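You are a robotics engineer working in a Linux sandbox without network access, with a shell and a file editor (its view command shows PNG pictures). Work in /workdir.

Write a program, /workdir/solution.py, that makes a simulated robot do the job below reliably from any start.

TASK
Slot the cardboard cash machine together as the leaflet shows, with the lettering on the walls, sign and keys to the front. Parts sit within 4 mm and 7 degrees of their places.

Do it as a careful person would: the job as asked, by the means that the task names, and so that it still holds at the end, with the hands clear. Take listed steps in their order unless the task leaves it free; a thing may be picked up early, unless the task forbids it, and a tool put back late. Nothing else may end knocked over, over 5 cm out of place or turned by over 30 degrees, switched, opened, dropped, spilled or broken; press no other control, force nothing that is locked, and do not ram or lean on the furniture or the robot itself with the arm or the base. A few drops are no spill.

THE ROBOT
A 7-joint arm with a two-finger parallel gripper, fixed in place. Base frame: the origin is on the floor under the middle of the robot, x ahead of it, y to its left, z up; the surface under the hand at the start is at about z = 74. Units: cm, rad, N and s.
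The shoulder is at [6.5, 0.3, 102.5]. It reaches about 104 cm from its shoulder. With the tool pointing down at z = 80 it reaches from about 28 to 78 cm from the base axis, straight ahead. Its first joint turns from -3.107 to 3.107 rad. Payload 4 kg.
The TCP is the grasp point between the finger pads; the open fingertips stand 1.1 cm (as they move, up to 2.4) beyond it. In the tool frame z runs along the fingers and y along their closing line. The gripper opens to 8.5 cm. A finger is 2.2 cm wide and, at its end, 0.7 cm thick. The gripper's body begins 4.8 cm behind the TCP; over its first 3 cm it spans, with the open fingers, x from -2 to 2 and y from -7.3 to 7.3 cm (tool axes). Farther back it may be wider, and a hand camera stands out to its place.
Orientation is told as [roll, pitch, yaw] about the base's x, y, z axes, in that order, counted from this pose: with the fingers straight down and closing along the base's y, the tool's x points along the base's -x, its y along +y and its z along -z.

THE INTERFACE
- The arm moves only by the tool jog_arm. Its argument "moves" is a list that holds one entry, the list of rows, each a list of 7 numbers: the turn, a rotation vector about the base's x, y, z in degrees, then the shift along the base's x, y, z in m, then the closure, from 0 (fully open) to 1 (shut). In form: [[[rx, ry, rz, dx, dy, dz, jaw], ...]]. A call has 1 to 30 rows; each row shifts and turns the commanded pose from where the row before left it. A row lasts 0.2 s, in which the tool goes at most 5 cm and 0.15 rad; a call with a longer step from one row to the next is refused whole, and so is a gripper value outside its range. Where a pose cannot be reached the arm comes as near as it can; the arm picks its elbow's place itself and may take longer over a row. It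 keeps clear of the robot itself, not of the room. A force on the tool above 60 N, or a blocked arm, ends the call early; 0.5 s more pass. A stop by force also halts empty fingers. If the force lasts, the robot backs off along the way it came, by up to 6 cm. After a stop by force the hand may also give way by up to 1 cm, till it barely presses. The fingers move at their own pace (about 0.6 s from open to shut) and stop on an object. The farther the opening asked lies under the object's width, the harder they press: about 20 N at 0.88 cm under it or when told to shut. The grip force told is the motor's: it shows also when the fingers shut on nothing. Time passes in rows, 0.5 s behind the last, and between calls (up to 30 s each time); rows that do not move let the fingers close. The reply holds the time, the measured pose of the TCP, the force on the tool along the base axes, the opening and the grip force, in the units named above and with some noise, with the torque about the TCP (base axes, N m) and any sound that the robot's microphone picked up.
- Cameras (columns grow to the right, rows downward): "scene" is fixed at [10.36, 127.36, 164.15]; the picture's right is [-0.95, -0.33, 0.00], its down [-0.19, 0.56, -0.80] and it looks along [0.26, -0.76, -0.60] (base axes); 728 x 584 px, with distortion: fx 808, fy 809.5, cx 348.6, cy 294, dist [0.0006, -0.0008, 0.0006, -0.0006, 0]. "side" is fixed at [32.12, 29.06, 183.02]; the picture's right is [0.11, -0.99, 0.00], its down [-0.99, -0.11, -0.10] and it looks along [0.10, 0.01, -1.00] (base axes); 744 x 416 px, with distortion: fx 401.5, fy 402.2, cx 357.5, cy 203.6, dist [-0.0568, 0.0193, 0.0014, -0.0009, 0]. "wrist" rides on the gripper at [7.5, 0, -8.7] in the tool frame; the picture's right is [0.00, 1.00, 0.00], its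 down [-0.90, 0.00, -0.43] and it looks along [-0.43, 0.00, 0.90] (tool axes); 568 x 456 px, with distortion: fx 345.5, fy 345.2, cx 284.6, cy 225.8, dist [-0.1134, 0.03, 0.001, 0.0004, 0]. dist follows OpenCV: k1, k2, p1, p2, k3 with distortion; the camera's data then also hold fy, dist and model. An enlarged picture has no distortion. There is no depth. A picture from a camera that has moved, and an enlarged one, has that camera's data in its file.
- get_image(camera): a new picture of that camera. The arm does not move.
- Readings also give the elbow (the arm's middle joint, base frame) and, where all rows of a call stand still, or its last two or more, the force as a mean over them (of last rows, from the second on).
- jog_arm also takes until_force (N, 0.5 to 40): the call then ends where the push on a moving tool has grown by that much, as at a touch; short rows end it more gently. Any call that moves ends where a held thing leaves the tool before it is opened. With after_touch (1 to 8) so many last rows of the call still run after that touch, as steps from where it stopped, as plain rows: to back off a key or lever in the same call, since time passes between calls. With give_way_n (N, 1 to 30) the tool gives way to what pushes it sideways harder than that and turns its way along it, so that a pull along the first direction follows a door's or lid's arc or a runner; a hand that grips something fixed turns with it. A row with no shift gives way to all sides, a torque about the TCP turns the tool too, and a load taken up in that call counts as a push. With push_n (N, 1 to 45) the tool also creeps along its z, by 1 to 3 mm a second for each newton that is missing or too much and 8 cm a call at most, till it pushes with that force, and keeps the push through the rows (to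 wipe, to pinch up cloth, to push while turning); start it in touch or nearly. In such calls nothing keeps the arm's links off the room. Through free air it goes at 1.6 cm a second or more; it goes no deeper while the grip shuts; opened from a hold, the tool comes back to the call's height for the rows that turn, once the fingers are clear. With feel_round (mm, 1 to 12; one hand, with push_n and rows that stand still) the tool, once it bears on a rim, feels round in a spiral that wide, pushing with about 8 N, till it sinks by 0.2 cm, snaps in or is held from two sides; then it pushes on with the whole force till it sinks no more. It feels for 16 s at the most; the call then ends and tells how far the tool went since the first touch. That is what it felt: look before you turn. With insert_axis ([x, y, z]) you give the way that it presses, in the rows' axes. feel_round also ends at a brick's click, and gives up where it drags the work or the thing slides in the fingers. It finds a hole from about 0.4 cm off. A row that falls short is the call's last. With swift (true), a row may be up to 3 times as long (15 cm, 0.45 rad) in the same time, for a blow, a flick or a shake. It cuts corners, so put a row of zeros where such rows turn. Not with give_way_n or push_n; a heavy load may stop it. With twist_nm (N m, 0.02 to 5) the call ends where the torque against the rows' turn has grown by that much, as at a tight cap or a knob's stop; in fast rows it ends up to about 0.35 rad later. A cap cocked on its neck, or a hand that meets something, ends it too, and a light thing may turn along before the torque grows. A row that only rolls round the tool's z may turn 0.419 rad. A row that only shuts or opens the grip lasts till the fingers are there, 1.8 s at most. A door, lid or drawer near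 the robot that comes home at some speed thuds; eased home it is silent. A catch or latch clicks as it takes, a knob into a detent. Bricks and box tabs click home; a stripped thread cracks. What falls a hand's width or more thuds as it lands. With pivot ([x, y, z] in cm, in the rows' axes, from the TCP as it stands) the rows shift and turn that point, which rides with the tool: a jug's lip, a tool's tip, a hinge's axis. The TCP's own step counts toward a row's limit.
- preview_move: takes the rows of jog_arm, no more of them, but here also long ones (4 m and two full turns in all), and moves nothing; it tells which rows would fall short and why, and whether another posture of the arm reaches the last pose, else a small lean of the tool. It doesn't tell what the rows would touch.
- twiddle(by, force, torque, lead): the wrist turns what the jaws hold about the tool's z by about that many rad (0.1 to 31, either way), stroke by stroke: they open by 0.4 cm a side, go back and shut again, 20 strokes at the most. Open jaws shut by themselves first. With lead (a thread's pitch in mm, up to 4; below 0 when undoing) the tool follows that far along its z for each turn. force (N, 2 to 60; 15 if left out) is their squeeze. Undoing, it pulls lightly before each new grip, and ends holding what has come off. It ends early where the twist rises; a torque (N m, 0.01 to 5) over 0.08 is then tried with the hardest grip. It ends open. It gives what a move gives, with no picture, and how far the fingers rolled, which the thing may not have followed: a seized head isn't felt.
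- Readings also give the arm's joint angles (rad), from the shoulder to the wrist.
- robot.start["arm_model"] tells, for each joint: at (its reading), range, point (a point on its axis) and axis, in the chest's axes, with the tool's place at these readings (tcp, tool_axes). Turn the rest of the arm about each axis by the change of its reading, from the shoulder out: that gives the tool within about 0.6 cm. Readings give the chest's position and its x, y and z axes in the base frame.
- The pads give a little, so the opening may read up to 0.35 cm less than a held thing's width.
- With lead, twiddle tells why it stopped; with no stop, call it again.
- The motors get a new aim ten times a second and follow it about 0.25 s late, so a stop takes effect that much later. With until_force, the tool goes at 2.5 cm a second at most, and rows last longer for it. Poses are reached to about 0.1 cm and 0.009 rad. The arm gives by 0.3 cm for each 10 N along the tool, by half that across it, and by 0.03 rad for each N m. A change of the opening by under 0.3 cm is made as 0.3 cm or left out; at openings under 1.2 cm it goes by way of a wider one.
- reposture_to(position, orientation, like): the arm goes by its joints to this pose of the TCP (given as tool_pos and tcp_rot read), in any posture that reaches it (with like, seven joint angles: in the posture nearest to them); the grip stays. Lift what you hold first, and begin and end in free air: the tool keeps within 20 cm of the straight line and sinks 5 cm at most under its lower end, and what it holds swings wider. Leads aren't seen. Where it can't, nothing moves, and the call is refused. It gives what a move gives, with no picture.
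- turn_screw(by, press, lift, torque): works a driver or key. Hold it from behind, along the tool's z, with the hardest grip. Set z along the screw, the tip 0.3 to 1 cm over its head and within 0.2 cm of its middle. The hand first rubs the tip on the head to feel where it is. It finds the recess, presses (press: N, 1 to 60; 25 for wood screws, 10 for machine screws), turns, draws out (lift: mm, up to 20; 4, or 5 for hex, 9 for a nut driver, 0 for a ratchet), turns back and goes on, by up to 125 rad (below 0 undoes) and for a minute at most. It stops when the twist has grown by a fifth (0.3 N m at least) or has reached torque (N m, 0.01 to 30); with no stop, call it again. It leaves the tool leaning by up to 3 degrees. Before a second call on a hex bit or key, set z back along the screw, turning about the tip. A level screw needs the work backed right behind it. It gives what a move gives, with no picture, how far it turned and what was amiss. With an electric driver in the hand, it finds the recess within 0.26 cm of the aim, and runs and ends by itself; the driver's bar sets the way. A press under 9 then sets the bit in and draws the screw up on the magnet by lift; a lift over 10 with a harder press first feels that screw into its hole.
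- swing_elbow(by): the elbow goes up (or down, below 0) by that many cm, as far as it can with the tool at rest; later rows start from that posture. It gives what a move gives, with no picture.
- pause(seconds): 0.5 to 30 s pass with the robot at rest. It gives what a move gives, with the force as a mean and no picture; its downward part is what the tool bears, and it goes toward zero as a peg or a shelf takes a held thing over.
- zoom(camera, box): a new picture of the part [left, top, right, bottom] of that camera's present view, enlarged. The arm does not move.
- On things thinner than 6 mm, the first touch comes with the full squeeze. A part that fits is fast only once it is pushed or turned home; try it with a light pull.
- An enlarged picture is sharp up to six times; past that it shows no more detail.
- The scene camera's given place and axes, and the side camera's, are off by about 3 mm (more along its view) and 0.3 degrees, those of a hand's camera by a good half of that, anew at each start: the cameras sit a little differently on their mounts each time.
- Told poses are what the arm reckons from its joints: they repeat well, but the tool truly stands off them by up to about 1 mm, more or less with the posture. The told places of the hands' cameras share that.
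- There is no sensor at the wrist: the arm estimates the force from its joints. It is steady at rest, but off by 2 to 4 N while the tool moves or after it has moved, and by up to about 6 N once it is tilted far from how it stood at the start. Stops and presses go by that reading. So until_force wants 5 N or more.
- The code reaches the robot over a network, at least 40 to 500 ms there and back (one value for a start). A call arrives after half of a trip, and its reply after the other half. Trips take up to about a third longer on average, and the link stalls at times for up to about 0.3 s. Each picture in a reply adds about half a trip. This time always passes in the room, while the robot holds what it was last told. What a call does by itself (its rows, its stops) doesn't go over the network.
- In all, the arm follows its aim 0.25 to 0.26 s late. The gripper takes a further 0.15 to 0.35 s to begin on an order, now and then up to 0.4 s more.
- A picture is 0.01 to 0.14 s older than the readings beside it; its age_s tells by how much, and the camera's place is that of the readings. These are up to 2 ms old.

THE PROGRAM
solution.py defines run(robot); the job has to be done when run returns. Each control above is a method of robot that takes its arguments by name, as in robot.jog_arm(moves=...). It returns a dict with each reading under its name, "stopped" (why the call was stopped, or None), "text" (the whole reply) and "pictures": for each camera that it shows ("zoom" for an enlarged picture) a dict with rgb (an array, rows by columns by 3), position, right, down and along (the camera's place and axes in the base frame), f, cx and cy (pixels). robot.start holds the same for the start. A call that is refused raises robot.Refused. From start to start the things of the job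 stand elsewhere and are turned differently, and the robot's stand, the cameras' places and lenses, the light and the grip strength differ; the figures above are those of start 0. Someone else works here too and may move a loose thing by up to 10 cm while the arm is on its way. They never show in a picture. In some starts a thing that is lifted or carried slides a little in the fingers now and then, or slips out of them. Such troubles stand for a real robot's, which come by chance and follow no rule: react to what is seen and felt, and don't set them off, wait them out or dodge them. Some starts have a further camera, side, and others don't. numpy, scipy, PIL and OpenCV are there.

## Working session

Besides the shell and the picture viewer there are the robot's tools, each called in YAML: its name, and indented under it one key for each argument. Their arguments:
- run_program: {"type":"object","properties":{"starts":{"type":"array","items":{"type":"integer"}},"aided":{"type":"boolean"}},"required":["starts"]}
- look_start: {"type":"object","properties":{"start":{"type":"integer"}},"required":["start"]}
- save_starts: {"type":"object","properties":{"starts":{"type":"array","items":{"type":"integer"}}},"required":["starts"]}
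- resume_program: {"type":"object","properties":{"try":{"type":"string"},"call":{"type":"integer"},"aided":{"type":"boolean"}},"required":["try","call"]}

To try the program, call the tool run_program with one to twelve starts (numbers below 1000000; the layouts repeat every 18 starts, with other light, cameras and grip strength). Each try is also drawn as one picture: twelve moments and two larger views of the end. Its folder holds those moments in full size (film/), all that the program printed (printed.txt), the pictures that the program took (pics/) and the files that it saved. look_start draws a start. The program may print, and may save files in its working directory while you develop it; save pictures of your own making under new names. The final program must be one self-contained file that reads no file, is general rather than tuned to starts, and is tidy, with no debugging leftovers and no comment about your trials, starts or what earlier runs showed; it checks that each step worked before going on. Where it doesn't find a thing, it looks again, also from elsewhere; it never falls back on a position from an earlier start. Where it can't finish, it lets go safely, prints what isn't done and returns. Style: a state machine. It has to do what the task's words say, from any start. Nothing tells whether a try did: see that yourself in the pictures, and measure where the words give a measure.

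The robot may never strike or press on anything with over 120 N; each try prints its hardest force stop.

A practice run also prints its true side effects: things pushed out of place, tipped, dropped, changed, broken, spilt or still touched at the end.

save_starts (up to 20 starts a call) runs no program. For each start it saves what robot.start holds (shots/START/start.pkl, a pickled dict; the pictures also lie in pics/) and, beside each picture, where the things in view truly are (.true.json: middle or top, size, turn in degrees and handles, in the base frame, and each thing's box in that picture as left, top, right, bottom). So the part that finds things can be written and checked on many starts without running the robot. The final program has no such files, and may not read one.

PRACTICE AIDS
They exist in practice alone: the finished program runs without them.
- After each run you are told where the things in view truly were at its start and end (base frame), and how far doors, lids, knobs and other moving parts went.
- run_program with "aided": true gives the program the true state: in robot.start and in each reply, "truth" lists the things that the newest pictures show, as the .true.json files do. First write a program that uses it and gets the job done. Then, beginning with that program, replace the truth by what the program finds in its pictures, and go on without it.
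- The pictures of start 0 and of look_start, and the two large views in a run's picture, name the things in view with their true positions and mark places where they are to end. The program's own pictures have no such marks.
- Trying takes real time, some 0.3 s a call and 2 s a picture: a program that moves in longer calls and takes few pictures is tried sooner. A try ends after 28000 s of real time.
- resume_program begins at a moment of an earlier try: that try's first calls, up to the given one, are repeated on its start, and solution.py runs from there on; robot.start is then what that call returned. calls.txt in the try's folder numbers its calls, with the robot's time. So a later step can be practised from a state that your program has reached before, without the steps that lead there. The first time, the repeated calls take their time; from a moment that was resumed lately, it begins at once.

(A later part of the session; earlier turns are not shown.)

```bash
cd /workdir; sed -n 420,810p src/g_job.py; cat src/z_run.py
```

```text
        twists = wobble * np.sin(np.linspace(0, 2 * np.pi, len(offsets)))
        poses = [pose(apply(self.goal, foot) + d, turn(Z, a) @ R) @ pose(-foot) for d, a in zip(offsets, twists)]
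        free = self.arm.move(*(poses @ inv(self.held)), **options)
        self.check_hold()
        return free

    # Finding the work

    def survey(self):
        """Find the kit, and learn how the cameras truly sit."""
        bench, eyes = self.bench, self.eyes
        scene = eyes.look('scene') if self.setbacks else eyes.lenses['scene']
        fit = find_kit(scene)
        if fit.support < 0.6:
            raise Setback('the kit is not to be seen')
        bench.kit = pose(np.r_[fit.T[:2, 3], SURFACE - TABLE], turn(Z, np.degrees(unstep(fit.T)[5])))
        if self.arm.overturned() or abs(self.arm.joints[2]) > 0.9:
            self.arm.reposture(self.vantage((-8, -15, 0), 40))
        sightings, pads = [], []
        for heading in (-90, 90, 180):
            self.fly(self.vantage((0, 0, 0), 27, heading))
            view = eyes.look('wrist', apply(bench.kit, BASE.corners))
            sightings.append((view, Fit(BASE, bench.kit, spread(0.6, 0.7), [view], most=500)))
        for prism in PADS.prisms:
            view = eyes.look('wrist', apply(self.arm.tool, Shape(prism).corners))
            view.hand = []
            basis = spread(0.3, 0.3, pivot=eyes.on_hand[:3, 3])
            pads.append((view, Fit(PADS, self.arm.tool, basis, [view]), self.arm.tool))
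        if min(fit.support for _, fit in sightings) < 0.6:
            raise Setback('the base is not clearly seen')
        bench.kit, eyes.mounts['wrist'] = calibrate(sightings, bench.kit, pads)
        bench.set_scene_camera([scene])
        return self.choose

    def choose(self):
        """Take up the next part of the leaflet."""
        left = [p for p in PARTS if p not in self.bench.fitted]
        if not left:
            return self.finish if self.inspected else self.inspect
        self.part, self.grasp = left[0], None
        if self.setbacks[self.part] >= PATIENCE:
            return self.finish
        return self.scan if self.bench.missing() else self.plan

    def scan(self):
        """Look for the missing parts: round where they last were, then along the table, ever further afield."""
        bench, views = self.bench, []
        sweeps = [(site + np.array([-8 * Y, -9 * X, 8 * Y]), 33) for p in bench.missing() for site in bench.sites(p)]
        sweeps += [(np.linspace((x, first, MAT), (x, last, MAT), count), distance) for x, first, last, count, distance
                   in ((-18, -42, 8, 5, 31), (-4, -48, 42, 6, 44), (-26, -48, 42, 6, 44))]
        while sweeps and bench.missing():
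            stops, distance = sweeps.pop(0)
            if apply(inv(bench.kit), self.arm.tool[:3, 3])[1] > stops[:, 1].mean():
                stops = stops[::-1]
            for i, stop in enumerate(stops):
                self.fly(self.vantage(stop, distance))
                views.append(self.eyes.look('wrist'))
                if i in (0, len(stops) - 1):
                    far = [stops[k] + (*uv, 0) for k in (len(stops) // 2, -1 - i) for uv in rect(0, 0, 18, 10)]
                    views.append(self.eyes.look('scene', apply(bench.kit, far)))
            for part in bench.missing():
                bench.find(part, views, SURE if sweeps else SURE - 0.17)
        if self.part in bench.missing():
            raise Setback('it is nowhere to be seen')
        return self.plan

    def inspect(self):
        """Look the machine over: what has been knocked out of its place has to be fitted again."""
        bench, views, fitted = self.bench, [], set(self.bench.fitted)
        corners = np.vstack([apply(T, shape.corners) for shape, T in bench.bodies(*(set(PARTS) - fitted))[3:]])
        for heading in (-90, 90, 180):
            self.fly(self.vantage((0, 0, 6), 36, heading))
            views.append(self.eyes.look('wrist', corners))
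        bench.review([*views, self.eyes.look('scene', corners)])
        for part in fitted - bench.fitted:
            print(f'{part.name}: it is no longer in its place')
            self.setbacks[part] += 1
        self.inspected = True
        return self.choose

    # Taking a part

    def plan(self):
        """Choose a grasp that serves at the part's place too; failing that, one to set it down anew."""
        at = self.bench.at[self.part]
        if self.bench.fitted and not self.inspected:
            return self.inspect
        if self.seated():
            return self.verify
        self.grasp = self.fitting(self.bench.kit @ at) or self.regrasp(self.bench.kit @ at)
        return self.approach

    def fitting(self, here):
        """The best grasp that takes the part from a pose into its place, or None."""
        part, kit, chain = self.part, self.bench.kit, self.arm.chain
        places, bodies = [kit @ part.place @ twin for twin in part.twins], self.bench.bodies(part)
        takes = [here] + [tipped(chain, part, here)] * (in_rack(part, inv(kit) @ here) and part.shape in (SIDE, BACK))
        best, least = None, np.inf
        for extra, (way, taken) in enumerate((w, t) for w in part.ways for t in takes):
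            grasp = choose_grasp(chain, part, here, taken, places, way @ kit[:3, :3].T, bodies, self.shunned[part])
            if grasp and grasp.cost + 0.3 * extra < least:
                best, least = grasp, grasp.cost + 0.3 * extra
            if least < 1.7:
                break
        return best

    def regrasp(self, here):
        """A grasp that sets the part down so that it can be fitted from there, if need be by further stages."""
        part, bodies, stages = self.part, self.bench.bodies(self.part), list(self.bench.stages(self.part))

        @lru_cache(None)
        def serving(i, moves):
            return [T for T in stages[i][0] if (self.fitting(T) if moves == 1 else leading(T, moves - 1))]

        def leading(T, moves):
            for i, (_, gates) in enumerate(stages):
                way = np.outer((max(gates), 0), Z)
                found = choose_grasp(self.arm.chain, part, T, T, serving(i, moves), way, bodies, self.shunned[part])
                if found:
                    found.gates = gates
                    return found
            return None

        self.setbacks[part] += 1
        grasp = leading(here, 1) or leading(here, 2) or leading(here, 3)
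        if grasp is None:
            self.bench.doubt(part)
            raise Setback('there is no way to take hold of it')
        return grasp

    def approach(self):
        """Bring the open hand before the part, and see that all is as it was."""
        part, bench, grasp = self.part, self.bench, self.grasp
        here, tool = bench.kit @ bench.at[part], grasp.taken @ grasp.tool
        before = self.backed_off(tool, here)
        self.fly(self.arm.chain.within_reach(before), grasp.opening, [tool, shifted(tool, 2.5 * Z)])
        seen = bench.confirm(part, self.eyes.look('wrist', apply(here, 1.15 * part.shape.corners)))
        loose = [p for p in bench.loose() if p is not part]
        if loose:
            corners = np.vstack([apply(bench.kit @ bench.at[p], 1.3 * p.shape.corners) for p in loose])
            bench.check_loose(self.eyes.look('scene', corners), part)
        if seen is None:
            bench.doubt(part)
        gone = [p.name for p in (part, *loose) if p not in bench.at]
        if gone:
            raise Setback(f'the {gone[0]} is not where it was')
        shift, angle = apart(here, seen)
        if shift > 0.6 or angle > 8:
            bench.lay(part, seen)
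            raise Setback('it has been shifted')
        grasp.taken = seen @ inv(here) @ grasp.taken
        return self.grip

    def grip(self):
        """Go in with care, close the fingers, and check what is between them."""
        arm, grasp = self.arm, self.grasp
        tool = grasp.taken @ grasp.tool
        back = -apply(inv(tool), arm.tool[:3, 3])[2]
        arm.move(tool @ pose((0, 0, 0.4 - back)))
        for goal in (tool @ pose((0, 0, -0.5)), tool):
            arm.move(goal, stride=0.45, until_force=7)
            if apart(arm.tool, goal)[0] > 0.35:
                raise Setback('the hand met something on its way in')
        if not arm.pinch(grasp.width):
            arm.grip(grasp.opening)
            self.bench.doubt(self.part)
            raise Setback('the fingers did not close on it as they should')
        grasp.tool = grasp.tool @ step(unstep(inv(tool) @ arm.tool) * SLIDING)
        self.held, self.gripped = inv(grasp.tool), arm.tool
        self.set_out()
        self.bench.take(self.part)
        if self.engaged():
            return self.align
        arm.move(shifted(arm.tool, 1.8 * self.way_out()), stride=0.9)
        self.check_hold()
        return self.carry

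    def carry(self):
        """Bring the part well above its goal, then lower with care: it may have slid on the way."""
        arm, tool = self.arm, self.goal @ inv(self.held)
        hover = shifted(tool, self.way[0] + HOVER * Z - self.part.shy * self.bench.kit[:3, 0] * (not self.staging))
        high = arm.chain.within_reach(shifted(hover, self.sag() * Z))
        self.fly(high, then=[hover, *(shifted(tool, d) for d in self.way)])
        if not arm.move(hover, stride=0.5, until_force=8):
            arm.move(shifted(arm.tool, 0.8 * Z))
        self.check_hold()
        return self.align

    # Fitting it

    def align(self):
        """See how the part sits in the fingers and where its seat is."""
        part, bench, arm, grasp = self.part, self.bench, self.arm, self.grasp
        self.looks += 1
        if self.looks > 7:
            raise Setback('it does not go in')
        T = arm.tool @ inv(grasp.tool)
        views, kit = bench.close_up(part, T, inv(bench.kit) @ grasp.goal if self.staging else None)
        fit = bench.in_hand(part, T, self.sag(), views, kit)
        if fit.support < 0.5:
            raise Setback('it is not in the fingers as it was taken')
        self.held = inv(arm.tool) @ fit.T
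        if self.staging:
            seat = kit
        elif part.hosts == SIDES and bench.swaying():
            dx, dy, _ = bench.sway(part, fit.T, views, kit)
            seat, self.way = kit @ pose(dx * X), swayed(grasp.way, max(part.gates), dy * kit[:3, 1])
        else:
            seat = bench.seat(part, fit.T, views, kit)
        self.goal = seat @ inv(bench.kit) @ grasp.goal
        if part.shape in SPINDLES:
            axis = SPINDLES[part.shape]
            lean = Rotation.align_vectors([self.goal[:3, axis]], [fit.T[:3, axis]])[0].as_matrix()
            self.goal[:3, :3] = lean @ fit.T[:3, :3]
        shift, angle = apart(T, fit.T)
        if shift > 0.35 or angle > 2.5:
            slide = unstep(self.held @ grasp.tool) * (SLIDING if grasp.width < 1 else 1)
            grasp.tool, self.hunt = grasp.tool @ inv(step(slide)), Hunt(self.gates)
            if not (self.staging or self.engaged() or self.passable()):
                raise Setback('it has slid too far in the fingers')
        if (shift < 0.6 and angle < 4) or self.engaged():
            return self.insert
        self.steer([np.r_[self.offset()[:2], max(self.offset()[2], self.way[0, 2] + HOVER)]], True, stride=1)
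        return self.align

    def line_up(self, aim):
        """Set the part square, just above the beginning of its way, or where it is if it is engaged."""
        way = self.way
        target = along(way, self.offset()[2] if self.engaged() else way[0, 2] + 0.45) + aim
        for i in range(3):
            askew = apart(self.arm.tool @ self.held, self.goal)[1] > (0.35, 0.6, 1.0)[i]
            if askew or norm((self.offset() - target)[:2]) > 0.15 or i == 0:
                self.steer([target + 0.35 * Z, target], askew, stride=0.6, until_force=8)

    def press(self, aim, force, first=()):
        """Lower the part along its way until it bears on something. Tells how high above its goal it is."""
        way, offsets = self.way, list(first)
        while True:
            z = (offsets or [self.offset()])[-1][2]
            while z > -0.3 and len(offsets) < 20:
                z -= 0.3 if 0.9 < z < way[0, 2] - 0.6 else 0.15
                offsets.append(along(way, z) + aim)
            free = self.steer(offsets, until_force=force)
            if not free or z <= -0.3 or self.offset()[2] > z + 0.3:
                return self.offset()[2]
            offsets = []

    def wriggle(self):
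        """Work a caught part round a small circle while it is pushed a little lower."""
        start, angles = self.offset(), np.radians(60 * np.arange(13))
        helix = np.c_[0.17 * np.cos(angles), 0.17 * np.sin(angles), -np.linspace(0.08, 0.42, 13)]
        self.steer(start + np.vstack([-0.06 * Z, helix, -0.42 * Z]), wobble=0.6)

    def sink(self, aim, first):
        """Press gently; where the part catches, wriggle it in or follow its bevel.

        Tells the height that is left, and how far beside its way the part came down on what holds it up.
        """
        top, height, before = self.way[0, 2], self.press(aim, 6, first), np.inf
        landed = self.astray()
        while 0.15 < height < before - 0.15 and (height > 0.7 or height < top - 0.35):
            landed = self.astray()
            if 0.7 < height < top + 0.5:
                self.wriggle()
            height, before = self.press(self.astray(), 8), height
        return height, landed

    def insert(self):
        """Lower the part. Where it catches, lift it a little and try where the seat is then likeliest.

        An engaged part draws its hosts along, so a new look tells little and is put off.
        """
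        way, axes, first = self.way, self.bench.kit[:3, :3], []
        aim = axes @ self.hunt.aim()
        self.line_up(aim)
        for tries in range(1, 8):
            height, landed = self.sink(aim, first)
            if height < np.clip(0.42 * way[0, 2], 0.2, 0.55):
                return self.release
            if height > way[0, 2] + 0.5:
                break
            self.hunt.caught(axes.T @ landed, height)
            aim = axes @ self.hunt.aim()
            first = [self.offset() + 0.55 * Z, along(way, height + 0.65) + aim]
            if tries >= 3 and not self.engaged():
                break
        self.steer([self.offset() + (0.5 if self.engaged() else 0.9) * Z], stride=0.8)
        return self.align

    def withdraw(self):
        """Lift the held part back along its way, until it is clear of its seat."""
        way, now = self.way, self.offset()
        above = [point + self.astray() for point in (*way[::-1], way[0] + 0.8 * Z) if point[2] > now[2]]
        self.steer(above or [now], stride=0.8)

    def release(self):
        """Let go of the part and draw the hand back."""
        arm, T = self.arm, self.arm.tool @ self.held
        arm.grip(self.grasp.release)
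        self.held = None
        self.bench.at[self.part] = inv(self.bench.kit) @ T
        arm.move(self.backed_off(arm.tool, T), stride=1.5)
        if not self.staging:
            return self.verify
        self.bench.lay(self.part, T)
        return self.choose

    def verify(self):
        """See that the part sits in its place."""
        part, bench = self.part, self.bench
        T = bench.kit @ bench.at[part]
        views, kit = bench.close_up(part, T)
        bodies = bench.bodies(part, kit=kit)[3:]
        for shift, degrees in ((0.15, 1.5), (0.2, 6), (0.3, 15)):
            basis = spread(shift, degrees, pivot=part.shape.foot(T) * (degrees > 2))
            fit = Fit.best(part.shape, T, basis, views, bodies)
            if degrees > 2:
                fit = Fit.best(part.shape, fit.T, spread(0.15, 1.5), views, bodies)
            if fit.support > 0.8 and fit.merit > 0.48:
                break
        else:
            bench.lose(part)
            raise Setback('it is not where it was let go')
        bench.at[part] = inv(kit) @ fit.T
        if not self.seated():
            raise Setback('it does not sit in its place')
        bench.fitted.add(part)
        self.inspected &= len(bench.fitted) < len(PARTS)
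        return self.choose

    # Setbacks, and the end

    def recover(self):
        """After a setback: free the hand, and take the part up afresh."""
        arm, bench = self.arm, self.bench
        if self.part is None:
            return self.survey if self.setbacks[None] < PATIENCE else None
        self.inspected = False
        if self.setbacks[self.part] > 1 and self.grasp:
            self.shunned[self.part].append(self.grasp.tool)
        if self.holding():
            return self.release if self.engaged() else self.set_down if self.staging else self.put_back
        if self.held is not None:
            last = arm.tool @ self.held
            near = [T for T in (self.grasp.taken, self.goal) if norm((T - last)[:2, 3]) < 6]
            bench.leads[self.part] = [inv(bench.kit) @ T for T in (last, *near)]
        self.held = None
        arm.set_jaw(min(OPEN, arm.width + 0.6))
        arm.move(arm.tool, arm.tool @ pose((0, 0, -4)), stride=1.5)
        return self.choose

    def put_back(self):
        """Take the held part back to where it came from, set as square as the arm's reach allows."""
        grasp, shape = self.grasp, self.part.shape
        if norm(self.offset()[:2]) < 3:
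            self.withdraw()
        poses = np.array([between(grasp.taken, self.gripped @ self.held, share) for share in np.linspace(0, 1, 6)])
        undersides = np.array([apply(T, shape.corners)[:, 2].min() for T in poses])
        poses[:, 2, 3] += undersides[0] - undersides
        reached = np.isfinite(strain(self.arm.chain, shifted(poses @ inv(self.held), 2 * Z)))
        grasp.goal, grasp.release = poses[reached.argmax() if reached.any() else -1], grasp.opening
        grasp.way, grasp.gates = np.outer((1, 0), self.way_out()), {1: (0.1, 0.1)}
        self.set_out()
        return self.carry

    def set_down(self):
        """Lower the held part until it bears on something: on open ground, unless it is just above its goal."""
        arm, bench, T = self.arm, self.bench, self.arm.tool @ self.held
        if norm(self.offset()[:2]) > 3:
            spot = apply(bench.kit, bench.open_ground(self.part)) + (3 + norm(self.part.shape.foot(T))) * Z
            tools = np.array([pose(spot, turn(Z, a) @ T[:3, :3]) for a in range(0, 360, 30)]) @ inv(self.held)
            self.fly(tools[strain(arm.chain, tools).argmin()])
        self.lower()
        return self.release

    def abandon(self):
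        """The last resort: set down what is held just where it is, let go and lift the hand."""
        arm = self.arm
        if self.holding():
            self.lower()
        arm.grip(min(OPEN, arm.width + 0.8))
        arm.move(arm.tool @ pose((0, 0, -6)), stride=1.5)

    def finish(self):
        """Take the hand clear of the work."""
        self.fly(self.vantage((0, 0, 8), 38))


def run(robot):
    job = Job(robot)
    job.run(job.survey)
    left = [part.name for part in PARTS if part not in job.bench.fitted]
    print('Not fitted: ' + ', '.join(left) if left else 'The cash machine is together.')
```

```bash
cd /workdir; cat src/e_qgrasp.py; cat t60.py
```

```text
# ----------------------------------------------------------------------------
# Choosing how to hold a part
# ----------------------------------------------------------------------------

STEEPEST = 66
HOVER = 1.2


@lru_cache(None)
def holds(part):
    """Tool poses in the part's frame that pinch it, with their widths and how poorly each one holds."""
    tools, widths, costs = [], [], []
    for prism, at in part.pinches:
        width = prism.hi - prism.lo
        uv = grid(prism.low + 0.04, prism.high, 0.12, 0)[:, :2]
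        uv = uv[prism.encloses(uv)]
        middle = (prism.axes @ apply(inv(at), part.shape.middle))[:2]
        edgewise = width > 3 and np.ptp(uv, axis=0).min() < 0.7
        depths = (0.15, 0.3, 0.45) * int(edgewise) + (0.6, 0.8, 1.05, 1.4, 1.8, 2.3, 2.8)
        for angle in np.radians(np.arange(0, 360, 7.5)):
            ahead, aside = np.array([np.cos(angle), np.sin(angle)]), np.array([-np.sin(angle), np.cos(angle)])
            s, t = uv @ ahead, uv @ aside
            z = np.r_[ahead, 0] @ prism.axes
            for offset in (t.min() + t.max()) / 2 + np.arange(-12, 13) * np.clip(np.ptp(t) / 8, 0.4, 0.9):
                strip = np.abs(t - offset) < 1.05
                for depth in depths if strip.any() else ():
                    reach = s[strip].min() + depth
                    patch = uv[strip & (s < reach - 0.1)]
                    if len(patch) < (3 if edgewise else 14) or reach > s[strip].max() + 0.6:
                        continue
                    centre = patch.mean(0)
                    cost = 0.5 / max(norm(patch.std(0)), 0.3 * edgewise) + 0.1 * norm(centre - middle) + 0.12 * width \
                        + edgewise * (1.5 + 2 * max(0, 0.6 - depth) + max(0, 1 - len(patch) / 14)) \
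                        + 0.8 * abs(centre @ aside - offset) + 0.3 * max(0, reach - centre @ ahead - 1.3)
                    tcp = np.r_[ahead * (reach - tip(width)) + aside * offset, 0] @ prism.axes
                    for y in (prism.axes[2], -prism.axes[2]):
                        toward_camera = (prism.axes @ np.cross(y, z))[:2] @ aside
                        end_unseen = width < 1 and ((t[s < reach + 1] - offset) * toward_camera).max() > 7.7
                        tools.append(at @ pose(tcp, np.c_[np.cross(y, z), y, z]))
                        widths.append(width)
                        costs.append(cost + 0.35 * end_unseen)
    return np.array(tools), np.array(widths), np.array(costs)


class Grasp:
    """tool: the tool's pose in the part's frame. taken, goal: the part's poses when gripped and when let go.

    way: the part's offsets from the goal as it goes in. opening, release: the openings before and after.
    gates: as a part's, if the goal is not its place.
    """

    def __init__(self, tool, width, taken, goal, way, opening, release, cost):
        self.tool, self.width, self.taken, self.goal, self.way = tool, width, taken, goal, way
        self.opening, self.release, self.cost, self.gates = opening, release, cost, None


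def along(way, height):
    """The offset at a height of a way that leads down."""
    return np.r_[[np.interp(height, way[::-1, 2], way[::-1, i]) for i in (0, 1)], height]


def swayed(way, gate, offset):
    """The way, bent so as to meet leaning walls at a gate and to set them upright below it."""
    heights = np.unique([*way[:, 2], gate, gate - 3])[::-1]
    return np.array([along(way, z) + offset * np.clip((z - gate) / 3 + 1, 0, z / gate) for z in heights])


def strain(chain, tools):
    """How awkward each tool pose is for the arm: infinite where it cannot be taken."""
    lean = np.degrees(np.arccos((-tools[:, 2, 2]).clip(-1, 1)))
    reach, bend, roll = chain.stretch(tools)
    cost = 0.004 * lean + 0.12 * (reach - 69.5).clip(0) + 0.08 * (30 - reach).clip(0) \
        + 2 * (bend - 1.8).clip(0) + 0.8 * (np.abs(roll) - 2.3).clip(0)
    return np.where((lean < STEEPEST) & (reach > NEAREST) & (reach < FARTHEST) & (bend < 1.98), cost, np.inf)


def room(obstacles, opening, poses):
    """The least gap, up to 0.5 cm, that the hand leaves at any of the poses."""
    shape, least = hand(round(min(opening, OPEN), 1)), 0.5
    for T in poses:
        least = min(least, obstacles.gap(shape, T, 0.5)) if least > 0.1 else least
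    return least


def best_opening(obstacles, tool, width, gaps):
    """The most room that the open hand can have on its way in to a pose, and the opening for it."""
    way = [tool @ pose((0, 0, -back)) for back in (0, 1.5, 3.5)]
    most, opening = max((round(room(obstacles, w, way), 2), -w) for w in np.clip(width + 2 * np.array(gaps), 1.3, OPEN))
    return most, -opening


def choose_grasp(chain, part, here, taken, goals, way, bodies, shunned=()):
    """The best grasp that takes the part from here along a way into one of the goals, or None.

    shunned: the tool's poses on the part in grasps that have failed.
    """
    if not goals:
        return None
    tools, widths, costs = holds(part)
    for failed in shunned:
        costs = costs + 0.5 * ((tools[:, :3, :3] * failed[:3, :3]).sum((1, 2)) > 2.85)
    tips = np.array([np.c_[np.full_like(widths, x), s * (widths / 2 + y), tip(widths) - z, np.ones_like(widths)]
                     for x, y, z in ((0.75, 0.2, 0), (-0.75, 0.2, 0), (1.1, 0.6, 0.4), (-1.1, 0.6, 0.4))
                     for s in (-1, 1)])
    tips = np.einsum('nij,knj->nki', tools[:, :3], tips)
    bodies = [(shape, shifted(T, -0.07 * Z * (part.shape is CARD and shape is CUTTING_MAT))) for shape, T in bodies]
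    others, at_pick, at_taken, *at_goals = (Obstacles([*bodies, *[(part.shape, T)] * (T is not None)])
                                            for T in (None, here, taken, *goals))

    def priced(T, obstacles, lift, costs):
        costs = costs + (strain(chain, T @ tools) + strain(chain, shifted(T @ tools, lift))) / 2
        usable = np.flatnonzero(np.isfinite(costs))
        if len(usable):
            costs[usable[obstacles.gaps(apply(T, tips[usable]), 0.2).min(1) < 0.12]] = np.inf
        return costs

    @lru_cache(None)
    def picking(i):
        if room(at_taken, widths[i] + 0.3, [taken @ tools[i]]) < 0.12:
            return 0, OPEN
        return best_opening(at_pick, taken @ tools[i], widths[i], (0.3, 0.5, 0.75, 1.1))

    def placing(g, i):
        tool = goals[g] @ tools[i]
        held = room(others, widths[i], [shifted(tool, along(way, z)) for z in np.arange(0, way[0, 2] + 1, 2.0)])
        if held < 0.12:
            return 0, OPEN
        most, opening = best_opening(at_goals[g], tool, widths[i], (0.3, 0.55))
        return min(most, held), opening

    def hidden(g, i):
        hover = shifted(goals[g], way[0] + HOVER * Z)
        points, eye = apply(hover, thinned(part.shape.edges[:, 0], 30)), apply(hover @ tools[i], EYE)
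        return np.any([shape.blocks(T, points, eye) for shape, T in bodies], 0).mean()

    costs = priced(taken, at_taken, 2.5 * Z, costs)
    table = np.array([priced(T, at, way[0] + HOVER * Z, costs + 0.3 * (1 + (T @ tools)[:, 2, 2]))
                      for T, at in zip(goals, at_goals)])
    best = None
    for flat in np.argsort(table, axis=None)[:min(np.isfinite(table).sum(), 1500)]:
        g, i = np.unravel_index(flat, table.shape)
        if best and table[g, i] > best.cost - 0.05:
            break
        first, opening = picking(i)
        last, release = placing(g, i) if first >= 0.12 else (0, OPEN)
        cost = table[g, i] + 1.5 * sum(max(0, min(0.45, (OPEN - widths[i]) / 2) - r) for r in (first, last))
        cost += 2 * hidden(g, i) if last >= 0.12 else np.inf
        if cost < (best.cost if best else np.inf):
            best = Grasp(tools[i], widths[i], taken, goals[g], way, opening, release, cost)
    return best


def tipped(chain, part, here):
    """The pose of a standing panel when it leans a little toward the robot, as its rails allow."""
    normal = part.shape.prisms[0].axes[2]
    toward = normal * np.sign(normal @ apply(inv(here), chain.shoulder))
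    foot = pose((0, 0, part.shape.low[2] + 0.4))
    return here @ foot @ pose(R=turn(np.cross(Z, toward), 2.5)) @ inv(foot)
from replay import *
run='033_start113'
L,V=runviews('runs/'+run); kit=L['kit']
j=next(j for j in moments(run,'approach') if j.call>100); b=j.bench; p=PART['battery']; T=kit@b.at[p]
rows,cols=BATTERY.skin
for v in V:
    if not 44<v.call<116: continue
    c=Clues(v,kit,b.bodies(p))
    P=apply(T,rows[cols=='red',0]); ok=v.sees(P,[(BATTERY,T)]+b.bodies(p)[3:])
    if ok.sum()<5: continue
    t=v.sample(v.project(P[ok])[None],c.tone)[0]
    print(v.call,v.name[0],ok.sum(),np.percentile(t[:,0],(25,50,75)).round(2),np.percentile(t[:,1],(25,50,75)).round(2),np.median(t[:,2]).round(2),'match %.2f'%c.match(BATTERY,T[None],c.tint)[0],'outl %.2f'%c.outline(BATTERY,T[None],1)[0])
v=next(v for v in V if v.call==46); 
for v in V:
    if v.call in(45,49,57,70,94):
        c=Clues(v,kit,b.bodies(p))
        for q,col in((PART['sign'],'orange'),(PART['back roller'],'red'),(PART['back wall'],'card')):
            r,cs=q.shape.skin; Tq=kit@q.rack; P=apply(Tq,r[cs==col,0]); ok=v.sees(P,b.bodies()[3:])
            if ok.sum()>10:
                t=v.sample(v.project(P[ok])[None],c.tone)[0]; print(v.call,q.name,np.percentile(t[:,0],(10,50,90,99)).round(2),np.percentile(t[:,1],(10,50,90)).round(2))
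```

```bash
cd /workdir; export OMP_NUM_THREADS=1; cp -r src src_033; python t60.py 2>&1 | tail -50; grep -n "red\|orange" src/b_parts.py
```

```text
45 w 168 [0.6  0.69 0.77] [-0.66 -0.62 -0.59] 0.25 match -0.27 outl 0.41
46 s 168 [0.71 0.93 1.  ] [-0.64 -0.61 -0.49] 0.42 match -0.34 outl 0.50
49 w 24 [0.34 0.36 0.39] [-0.35 -0.33 -0.3 ] 0.53 match -0.03 outl 0.50
52 w 156 [0.54 0.62 0.72] [-0.63 -0.59 -0.54] 0.26 match -0.25 outl 0.22
53 s 168 [0.72 0.94 0.99] [-0.65 -0.62 -0.51] 0.42 match -0.34 outl 0.51
70 s 168 [0.68 0.91 0.96] [-0.65 -0.61 -0.49] 0.38 match -0.31 outl 0.36
77 w 168 [0.57 0.65 0.91] [-0.66 -0.62 -0.58] 0.19 match -0.51 outl 0.45
80 w 156 [0.56 0.6  0.67] [-0.65 -0.6  -0.55] 0.25 match -0.13 outl 0.33
83 w 168 [0.41 0.63 0.77] [-0.61 -0.58 -0.43] 0.25 match -0.22 outl 0.58
86 w 155 [0.41 0.69 1.03] [-0.64 -0.58 -0.46] 0.53 match -0.43 outl 0.24
90 s 168 [0.72 0.88 0.95] [-0.64 -0.6  -0.48] 0.39 match -0.26 outl 0.46
114 w 72 [0.87 0.95 1.02] [-0.69 -0.67 -0.66] 0.21 match -0.31 outl 0.56
115 s 96 [0.66 0.87 0.97] [-0.57 -0.5  -0.41] 0.46 match -0.08 outl 0.22
45 back roller [0.47 0.7  0.9  0.96] [-0.57 -0.4  -0.21]
45 back wall [0.38 0.43 0.46 0.5 ] [-0.69 -0.62 -0.5 ]
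49 back roller [0.56 0.72 0.92 0.96] [-0.57 -0.42 -0.27]
49 back wall [0.41 0.43 0.45 0.45] [-0.64 -0.6  -0.57]
70 back roller [0.61 0.97 1.01 1.03] [-0.53 -0.5  -0.19]
12:    """A slot with a flared mouth, for an outline that runs along `edge` toward lower u."""
34:POCKETS = {'red': (4.5, -4.03, 1.82, 2.75), 'yellow': (-2.82, -3.15, 6.3, 2.31),
44:BATTERY = Shape(Prism('z', -2.38, 2.0, rounded(0, 0, 1.7, 2.6, 0.2), colour='red'),
64:               *(Prism('y', y - 0.42, y + 0.42, circle(0, 0, 1.8), colour='red')
84:             spacing=0.2, paint=[box((-1, -0.2), (-5, 5), (-1.1, 3), 'orange')])
153:    Part('battery', BATTERY, (*POCKETS['red'][:2], 1.8), {0.6: (0.08, 0.08)},
```

```bash
cd /workdir; cat src/b_parts.py
```

```text
# ----------------------------------------------------------------------------
# The kit. Its frame: origin in the middle of the base's top, x to the back,
# y to the left. Each part has these axes when it sits in its place.
# ----------------------------------------------------------------------------

MAT, TABLE = -1.8, -2.6
BOARD = 0.3


def notch(u, edge, end, width=0.68):
    """A slot with a flared mouth, for an outline that runs along `edge` toward lower u."""
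    w, flare = width / 2, edge + 0.5 * np.sign(end - edge)
    return [(u + w + 0.2, edge), (u + w, flare), (u + w, end),
            (u - w, end), (u - w, flare), (u - w - 0.2, edge)]


def tab(u, edge, end, width):
    """A tab with cut corners, for an outline that runs along `edge` toward lower u."""
    w, cut = width / 2, end - 0.4 * np.sign(end - edge)
    return [(u + w, edge), (u + w, cut), (u + w - 0.2, end),
            (u - w + 0.2, end), (u - w, cut), (u - w, edge)]


def cross_wall(height, slots, holes=(), paint=()):
    h = height / 2
    outline = [(10.2, -h), *notch(8.5, -h, slots - h), *notch(-8.5, -h, slots - h),
               (-10.2, -h), (-10.2, h), (10.2, h)]
    return Shape(Prism('x', -BOARD, BOARD, outline, holes), paint=paint)


BASE_SLOTS = [rect(x, y, 3.06, 0.65) for x in (-4.2, 4.2) for y in (-8.5, 8.5)] \
    + [rect(-2.25, y, 5.06, 0.65) for y in (6.8, -0.45)]
POCKETS = {'red': (4.5, -4.03, 1.82, 2.75), 'yellow': (-2.82, -3.15, 6.3, 2.31),
           'blue': (-2.82, -6.35, 6.3, 1.92)}
PEG = (4.8, 3.0)
BASE = Shape(Prism('z', -0.6, 0, rounded(0, 0, 17.65, 22.43, 0.5),
                   BASE_SLOTS + [rect(*p) for p in POCKETS.values()]),
             Prism('z', 0, 3.6, circle(*PEG, 0.6, 16), rims=(True, False)))
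PAINTED_RINGS = [Prism('z', 0, 0.002, rounded(x, y, w + 0.54, h + 0.54, 0.5), rims=(False, True))
                 for x, y, w, h in POCKETS.values()]
BASE.edges = np.vstack([BASE.edges[BASE.edges[:, 0, 2] > -0.01], *(ring.edges(0.3) for ring in PAINTED_RINGS)])

BATTERY = Shape(Prism('z', -2.38, 2.0, rounded(0, 0, 1.7, 2.6, 0.2), colour='red'),
                *(Prism('z', 2.0, 2.4, circle(0, y, 0.7, 12), colour='any', rims=(False, False))
                  for y in (-0.65, 0.65)), spacing=0.15, paint=[box((-1, 1), (-2, 2), (1, 3), 'any')])
MOTOR = Shape(*soft_box((-1.26, 0, 0), (3.63, 2.2, 1.9), 0.2, 'yellow'),
              Prism('x', 0.555, 2.63, circle(0, 0, 1.92), colour='grey'),
              Prism('x', 2.63, 3.08, circle(0, 0, 1.92), colour='grey', rims=(False, True)), spacing=0.15)
ROLL = Shape(Prism('z', -1.5, 1.5, circle(0, 0, 2.43), [circle(0, 0, 0.8, 16)], 'white'), spacing=0.15)
SLEEVE = Shape(Prism('z', -2.7, 2.7, rect(0, 0, 6.2, 1.8), [rect(0, 0, 5.15, 0.55)]), spacing=0.2,
               paint=[box((-4, 4), (-1, 1), (2.65, 3), 'blue')])
MONEY = Shape(box((-4, 4), (-2.6, 2.6), (-0.6, 0.6), 'mint'), spacing=0.2,
              paint=[box((-0.8, 0.8), (-3, 3), (-1, 1), 'any')])
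KEYS = Shape(Prism('z', -0.3, 0.6, rounded(0, 0, 4.4, 5.6, 0.3)),
             Prism('z', -0.6, -0.28, rounded(0, 0, 4.2, 5.4, 0.3), rims=(True, False)),
             *(Prism('z', 0.6, 0.602, rounded(x, y, 1.25, 1.15, 0.3), rims=(False, True))
               for x in (-1.35, 0, 1.35) for y in (-0.5, 0.75, 2)),
             spacing=0.2, paint=[box((-1.9, 0.3), (-2.5, -1.5), (0.55, 1), 'green')])
BEARER = Shape(Prism('y', -BOARD, BOARD, [
    (3.6, 2.6), *notch(2.2, 2.6, 0.65, 0.66), *notch(-2.2, 2.6, 0.65, 0.66), (-3.6, 2.6),
    (-3.6, -1.4), *tab(0, -1.4, -2.55, 5.0)[::-1], (3.6, -1.4)]), spacing=0.15)
ROLLER = Shape(Prism('y', -4.4, 4.4, circle(0, 0, 0.6, 16)), Prism('y', -3.15, 3.15, circle(0, 0, 1.66)),
               *(Prism('y', y - 0.42, y + 0.42, circle(0, 0, 1.8), colour='red')
                 for y in 1.22 * np.arange(-2, 3)), spacing=0.2)
SIDE = Shape(Prism('y', -BOARD, BOARD, np.add((0, -6.92), [
    (7.8, 14), *notch(6.6, 14, 11), *tab(4.8, 14, 15, 1.6), *notch(3, 14, 11), (1.8, 14), (1.8, 6),
    *tab(-2.5, 6, 7, 2.4), *notch(-6.6, 6, 3), (-7.8, 6), (-7.8, 0),
    *tab(-4.2, 0, -1.15, 3)[::-1], *tab(4.2, 0, -1.15, 3)[::-1], (7.8, 0)])), spacing=0.2)
FRONT = cross_wall(6, 3, [rect(3.2, 0.48, 5.8, 0.75)])
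BACK = cross_wall(14, 11)
SCREEN = cross_wall(8, 5, paint=[box((-1, -0.2), (-6.6, 6.6), (-2.3, 3.1), 'teal')])
KNOB = (0.2, 5.8)
DECK_HOLES = [rect(0.65, y, 2.52, 0.74) for y in (-8.5, 8.5)] + [rect(0.35, -6.35, 5.2, 0.5)]
DECK = Shape(Prism('z', -0.3, 0.3, rect(0, 0, 9.3, 20.4), DECK_HOLES + [rect(0.15, 0.5, 4.52, 5.72)]),
             Prism('z', -0.28, 0, rect(0.15, 0.5, 4.7, 5.9), rims=(False, False)),
             Prism('z', 0.3, 1.8, circle(*KNOB, 1.8), rims=(True, False)))
CARD = Shape(Prism('y', -0.15, 0.15, [(-2.5, 4.1), (2.5, 4.1), *tab(0, 0, -4.1, 5)[1:-1]], colour='purple'),
             spacing=0.15, paint=[box((-3, 3), (-1, -0.1), (-5, -2.85), 'grey')])
ROOF = Shape(Prism('z', -0.3, 0.3, rect(0, 0, 5.8, 20.4),
                   [rect(0, y, 1.72, 0.74) for y in (-8.5, 8.5)] + [rect(0, 0, 0.65, 4.05)]))
SIGN = Shape(Prism('x', -BOARD, BOARD, [(4.5, -1.12), *tab(0, -1.12, -2.27, 4), (-4.5, -1.12),
                                        (-4.5, 2.28), (4.5, 2.28)]),
             spacing=0.2, paint=[box((-1, -0.2), (-5, 5), (-1.1, 3), 'orange')])
PANELS = (BEARER, SIDE, FRONT, BACK, SCREEN, CARD, SIGN)
SPINDLES = {ROLL: 2, ROLLER: 1}


def rails(x, y, axis, length, gap=0.36):
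    """The two low rails between which a panel stands."""
    spans = [((-length / 2, length / 2), s * np.array([gap, gap + 0.8])) for s in (-1, 1)]
    return [box(x + np.array(u), y + np.array(v), (MAT, MAT + 0.9))
            for u, v in (s if axis == 'x' else s[::-1] for s in spans)]


FIXTURES = Shape(
    box((-8.8, 8.8), (-11.2, 11.2), (MAT, -0.6)),
    *(box((s * 8.85, s * 9.7), (-6.6, 6.6), (MAT, -0.9)) for s in (-1, 1)),
    *(box((-5.2, 5.2), (s * 11.25, s * 12.1), (MAT, -0.9)) for s in (-1, 1)),
    *(r for x in (0, 5, 10) for r in rails(x, -29, 'y', 16.4)),
    *(r for y in (25.3, 29.5) for r in rails(-15, y, 'x', 5.8)),
    *(r for y in (34, 38.5) for r in rails(-12, y, 'x', 12.5)),
    *rails(-6.1, 19, 'y', 7.2), *rails(-15.4, -32.4, 'x', 4, 0.2),
    *(box((x - 0.85, x + 0.85), (y - 0.3, y + 0.3), (MAT, 0)) for x in (-18, -13) for y in (13.7, 21.3)),
    spacing=0.6)
CUTTING_MAT = Shape(box((-21.3, 12.1), (-40.9, 40.7), (TABLE, MAT)), spacing=0.6)
TABLE_TOP = box((-40, 60), (-90, 90), (TABLE - 5, TABLE))
LEAFLET = Prism('y', -22, 24, [(17, TABLE), (30, 30), (45, TABLE)])
WALL = box((-70, 60), (-75, -63), (TABLE, 70))
CLOTHS = [box((5, 25), (45, 62), (TABLE, 6.5)), box((5, 30), (-62, -42), (TABLE, 0.5))]
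ROOM = Shape(TABLE_TOP, LEAFLET, WALL, *CLOTHS, spacing=3)


def faces(axes, size, middle=(0, 0, 0)):
    """Pinches across a block. A pinch is the prism between the pads, with its pose on the part."""
    return [(Prism('xyz'[k], -size[k] / 2, size[k] / 2, rect(0, 0, *np.delete(size, k) - 0.2)), pose(middle))
            for k in map('xyz'.index, axes)]


def diameters(diameter, height, middle=(0, 0, 0)):
    """Pinches across an upright cylinder."""
    prism = Prism('y', -diameter / 2, diameter / 2, rect(0, 0, 0.3, height - 0.2))
    return [(prism, pose(middle, turn(Z, a))) for a in range(0, 180, 20)]


class Part:
    """A part of the kit.

    place: where its middle belongs. gates: the heights above that at which it has to find an
    opening, each with how far it may then be off along x and y. hosts: the parts that take it.
    rack: where the kit has it standing, if it has a rack. pinches: how it can be held, besides
    by its faces if it is a panel. twins: turns that leave it the same. entry: the height from
    which it goes straight down, by default its first gate. shy: how far to the front of its
    place it comes down, to pass a wall. detour: a way in that spares the arm's reach.
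    """

    def __init__(self, name, shape, place, gates, hosts=(), rack=None, pinches=(),
                 twins=(np.eye(3),), entry=None, shy=0.0, detour=None):
        self.name, self.shape, self.place, self.gates, self.hosts = name, shape, pose(place), gates, hosts
        self.rack = None if rack is None else pose(rack)
        self.pinches = [(shape.prisms[0], np.eye(4))] * (shape in PANELS) + list(pinches)
        self.twins, self.shy = [pose(R=R) for R in twins], shy
        self.ways = [np.array([*way, (0, 0, 0)], float) for way in ([(0, 0, entry or max(gates))], detour) if way]


HALF_TURNS = [turn(Z, 0), turn(Z, 180)]
ALL_TURNS = [turn(Z, a) @ turn(X, b) for a in range(0, 360, 60) for b in (0, 180)]
FREE = 9.0
BEARERS, SIDES = ('right bearer', 'left bearer'), ('right side wall', 'left side wall')

# In the order of the leaflet.
PARTS = [
    Part('battery', BATTERY, (*POCKETS['red'][:2], 1.8), {0.6: (0.08, 0.08)},
         pinches=faces('xy', (1.7, 2.6, 4.4), (0, 0, -0.2)), twins=HALF_TURNS),
    Part('motor', MOTOR, (*POCKETS['yellow'][:2], 0.35), {0.6: (0.08, 0.08)},
         pinches=faces('yz', (3.5, 2.2, 1.9), (-1.25, 0, 0))),
    Part('receipt roll', ROLL, (*PEG, 1.5), {3.6: (0.2, 0.2)}, pinches=diameters(2.4, 3), twins=ALL_TURNS, entry=4),
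    Part('card sleeve', SLEEVE, (*POCKETS['blue'][:2], 2.1), {0.6: (0.08, 0.08)},
         pinches=faces('xy', (6.2, 1.8, 5.4)), twins=HALF_TURNS),
    *(Part(name, BEARER, (-2.25, y, 1.4), {1.15: (0.2, 0.13)}, (), (-15, rack, MAT + 2.55),
           faces('x', (7.2, 0.72, 4), (0, 0, 0.6)) + faces('z', (3.2, 0.72, 5.15)))
      for name, y, rack in zip(BEARERS, (-0.45, 6.8), (25.3, 29.5))),
    *(Part(f'{name} roller', ROLLER, (x, 3.175, 2.35), {1.95: (0.15, 0.12)}, BEARERS, (rack, 17.5, -0.3),
           faces('x', (1.8, 5.8, 0.5))) for name, x, rack in (('back', -0.05, -18), ('front', -4.45, -13))),
    Part('money', MONEY, (-2.1, 3.175, 3.85), {0.75: (0.15, 0.15)}, pinches=faces('xy', (8, 5.2, 1.2)),
         twins=HALF_TURNS),
    *(Part(name, SIDE, (0, y, 6.92), {1.15: (0.2, 0.13)}, (), (-12, rack, MAT + 8.07),
           faces('x', (6, 0.72, 8), (4.8, 0, 3.08)) + faces('z', (2.8, 0.72, 6), (0.3, 0, -3.92)))
      for name, y, rack in zip(SIDES, (-8.5, 8.5), (34, 38.5))),
    Part('front wall', FRONT, (-6.6, 0, 3), {3: (0.15, 0.15)}, SIDES, (0, -29, MAT + 3),
         faces('z', (0.72, 14, 6)), entry=6),
    Part('back wall', BACK, (6.6, 0, 7), {11: (FREE, 0.15), 3: (0.15, FREE)}, SIDES, (10, -29, MAT + 7),
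         entry=14, detour=[(-2.4, 0, 15), (-2.4, 0, 12), (0, 0, 5.5)]),
    Part('screen', SCREEN, (3, 0, 10), {5: (FREE, 0.15), 3: (0.15, FREE)}, SIDES, (5, -29, MAT + 4),
         faces('z', (0.72, 14, 8)), entry=8),
    Part('deck', DECK, (-3.15, 0, 6.3), {1.0: (0.18, 0.14)}, SIDES, (5.8, 28.5, -0.3),
         diameters(1.8, 1.4, (*KNOB, 1)), shy=1.0),
    Part('card', CARD, (-2.82, -6.35, 4.5), {6.2: (0.22, 0.12), 4.4: (FREE, 0.12)}, ('deck',),
         (-15.4, -32.4, MAT + 4.1), faces('x', (5, 0.42, 7.4))),
    Part('key block', KEYS, (-3, 0.5, 6.9), {0.3: (0.08, 0.08)}, ('deck',), pinches=faces('xy', (4.4, 5.6, 1.2))),
    Part('roof', ROOF, (4.8, 0, 14.3), {1.0: (0.2, 0.14)}, SIDES, (-6.7, -29, -0.3),
         faces('x', (5.8, 20.4, 0.6))),
    Part('sign', SIGN, (4.8, 0, 15.72), {1.15: (0.13, 0.2)}, ('roof',), (-6.1, 19, MAT + 2.27),
         faces('z', (0.72, 3.6, 4.55))),
]


# ----------------------------------------------------------------------------
# The hand, in the tool's frame
# ----------------------------------------------------------------------------

OPEN = 8.5


def tip(width):
    """How far the fingertips stand beyond the TCP at this opening."""
    return np.sqrt(5.75 ** 2 - (3.7 - (OPEN - width) / 2) ** 2) - 3.3


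def pad_prisms(width):
    t = tip(width)
    outline = [(-1.1, t - 3.75), (1.1, t - 3.75), *rounded(0, t - 1, 2.2, 2, 0.37)[8:]]
    return [Prism('y', *sorted((s * width / 2, s * (width / 2 + 0.64))), outline) for s in (-1, 1)]


def finger_prisms(width):
    h, t = width / 2, tip(width)
    link = np.array([(h + 0.1, t - 3.8), (h + 1.4, t - 3.8), (h + 1.4, t - 4.7), (2, -8), (0.6, -8),
                     (h + 0.1, t - 4.8)])
    outer = np.array([(h + 0.7, t - 3.7), (h + 2.9, t - 4.3), (h + 3.2, t - 4.9), (6.8, t - 9),
                      (6.5, t - 10.3), (3, -9), (h + 0.7, t - 5.2)])
    rib = np.array(rect(h + 1.0, t - 2.4, 0.8, 3.6))
    return pad_prisms(width) + [Prism('x', -x, x, outline * (s, 1)) for s in (-1, 1)
                                for x, outline in ((0.8, rib), (1.7, link), (1.2, outer))]


PALM = [Prism('x', -2, 2, [(-2.2, -4.8), (2.2, -4.8), (4.2, -8), (4.2, -10.2), (-4.2, -10.2), (-4.2, -8)]),
        Prism('z', -33, -10.1, circle(0, 0, 8, 12)), box((-5.4, -3), (-1.7, 1.7), (-12, -8.2)),
        box((3, 7.7), (-4.6, 4.6), (-16.5, -14))]
EYE = (7.5, 0, -8.7)
LENS = box((3.5, 9.8), (-1.7, 1.7), (-12.2, -8.2))


@lru_cache(None)
def hand(width, lens=True):
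    return Shape(*finger_prisms(width), *PALM, *[LENS] * lens)


PADS = Shape(*pad_prisms(OPEN), spacing=0.15)
```

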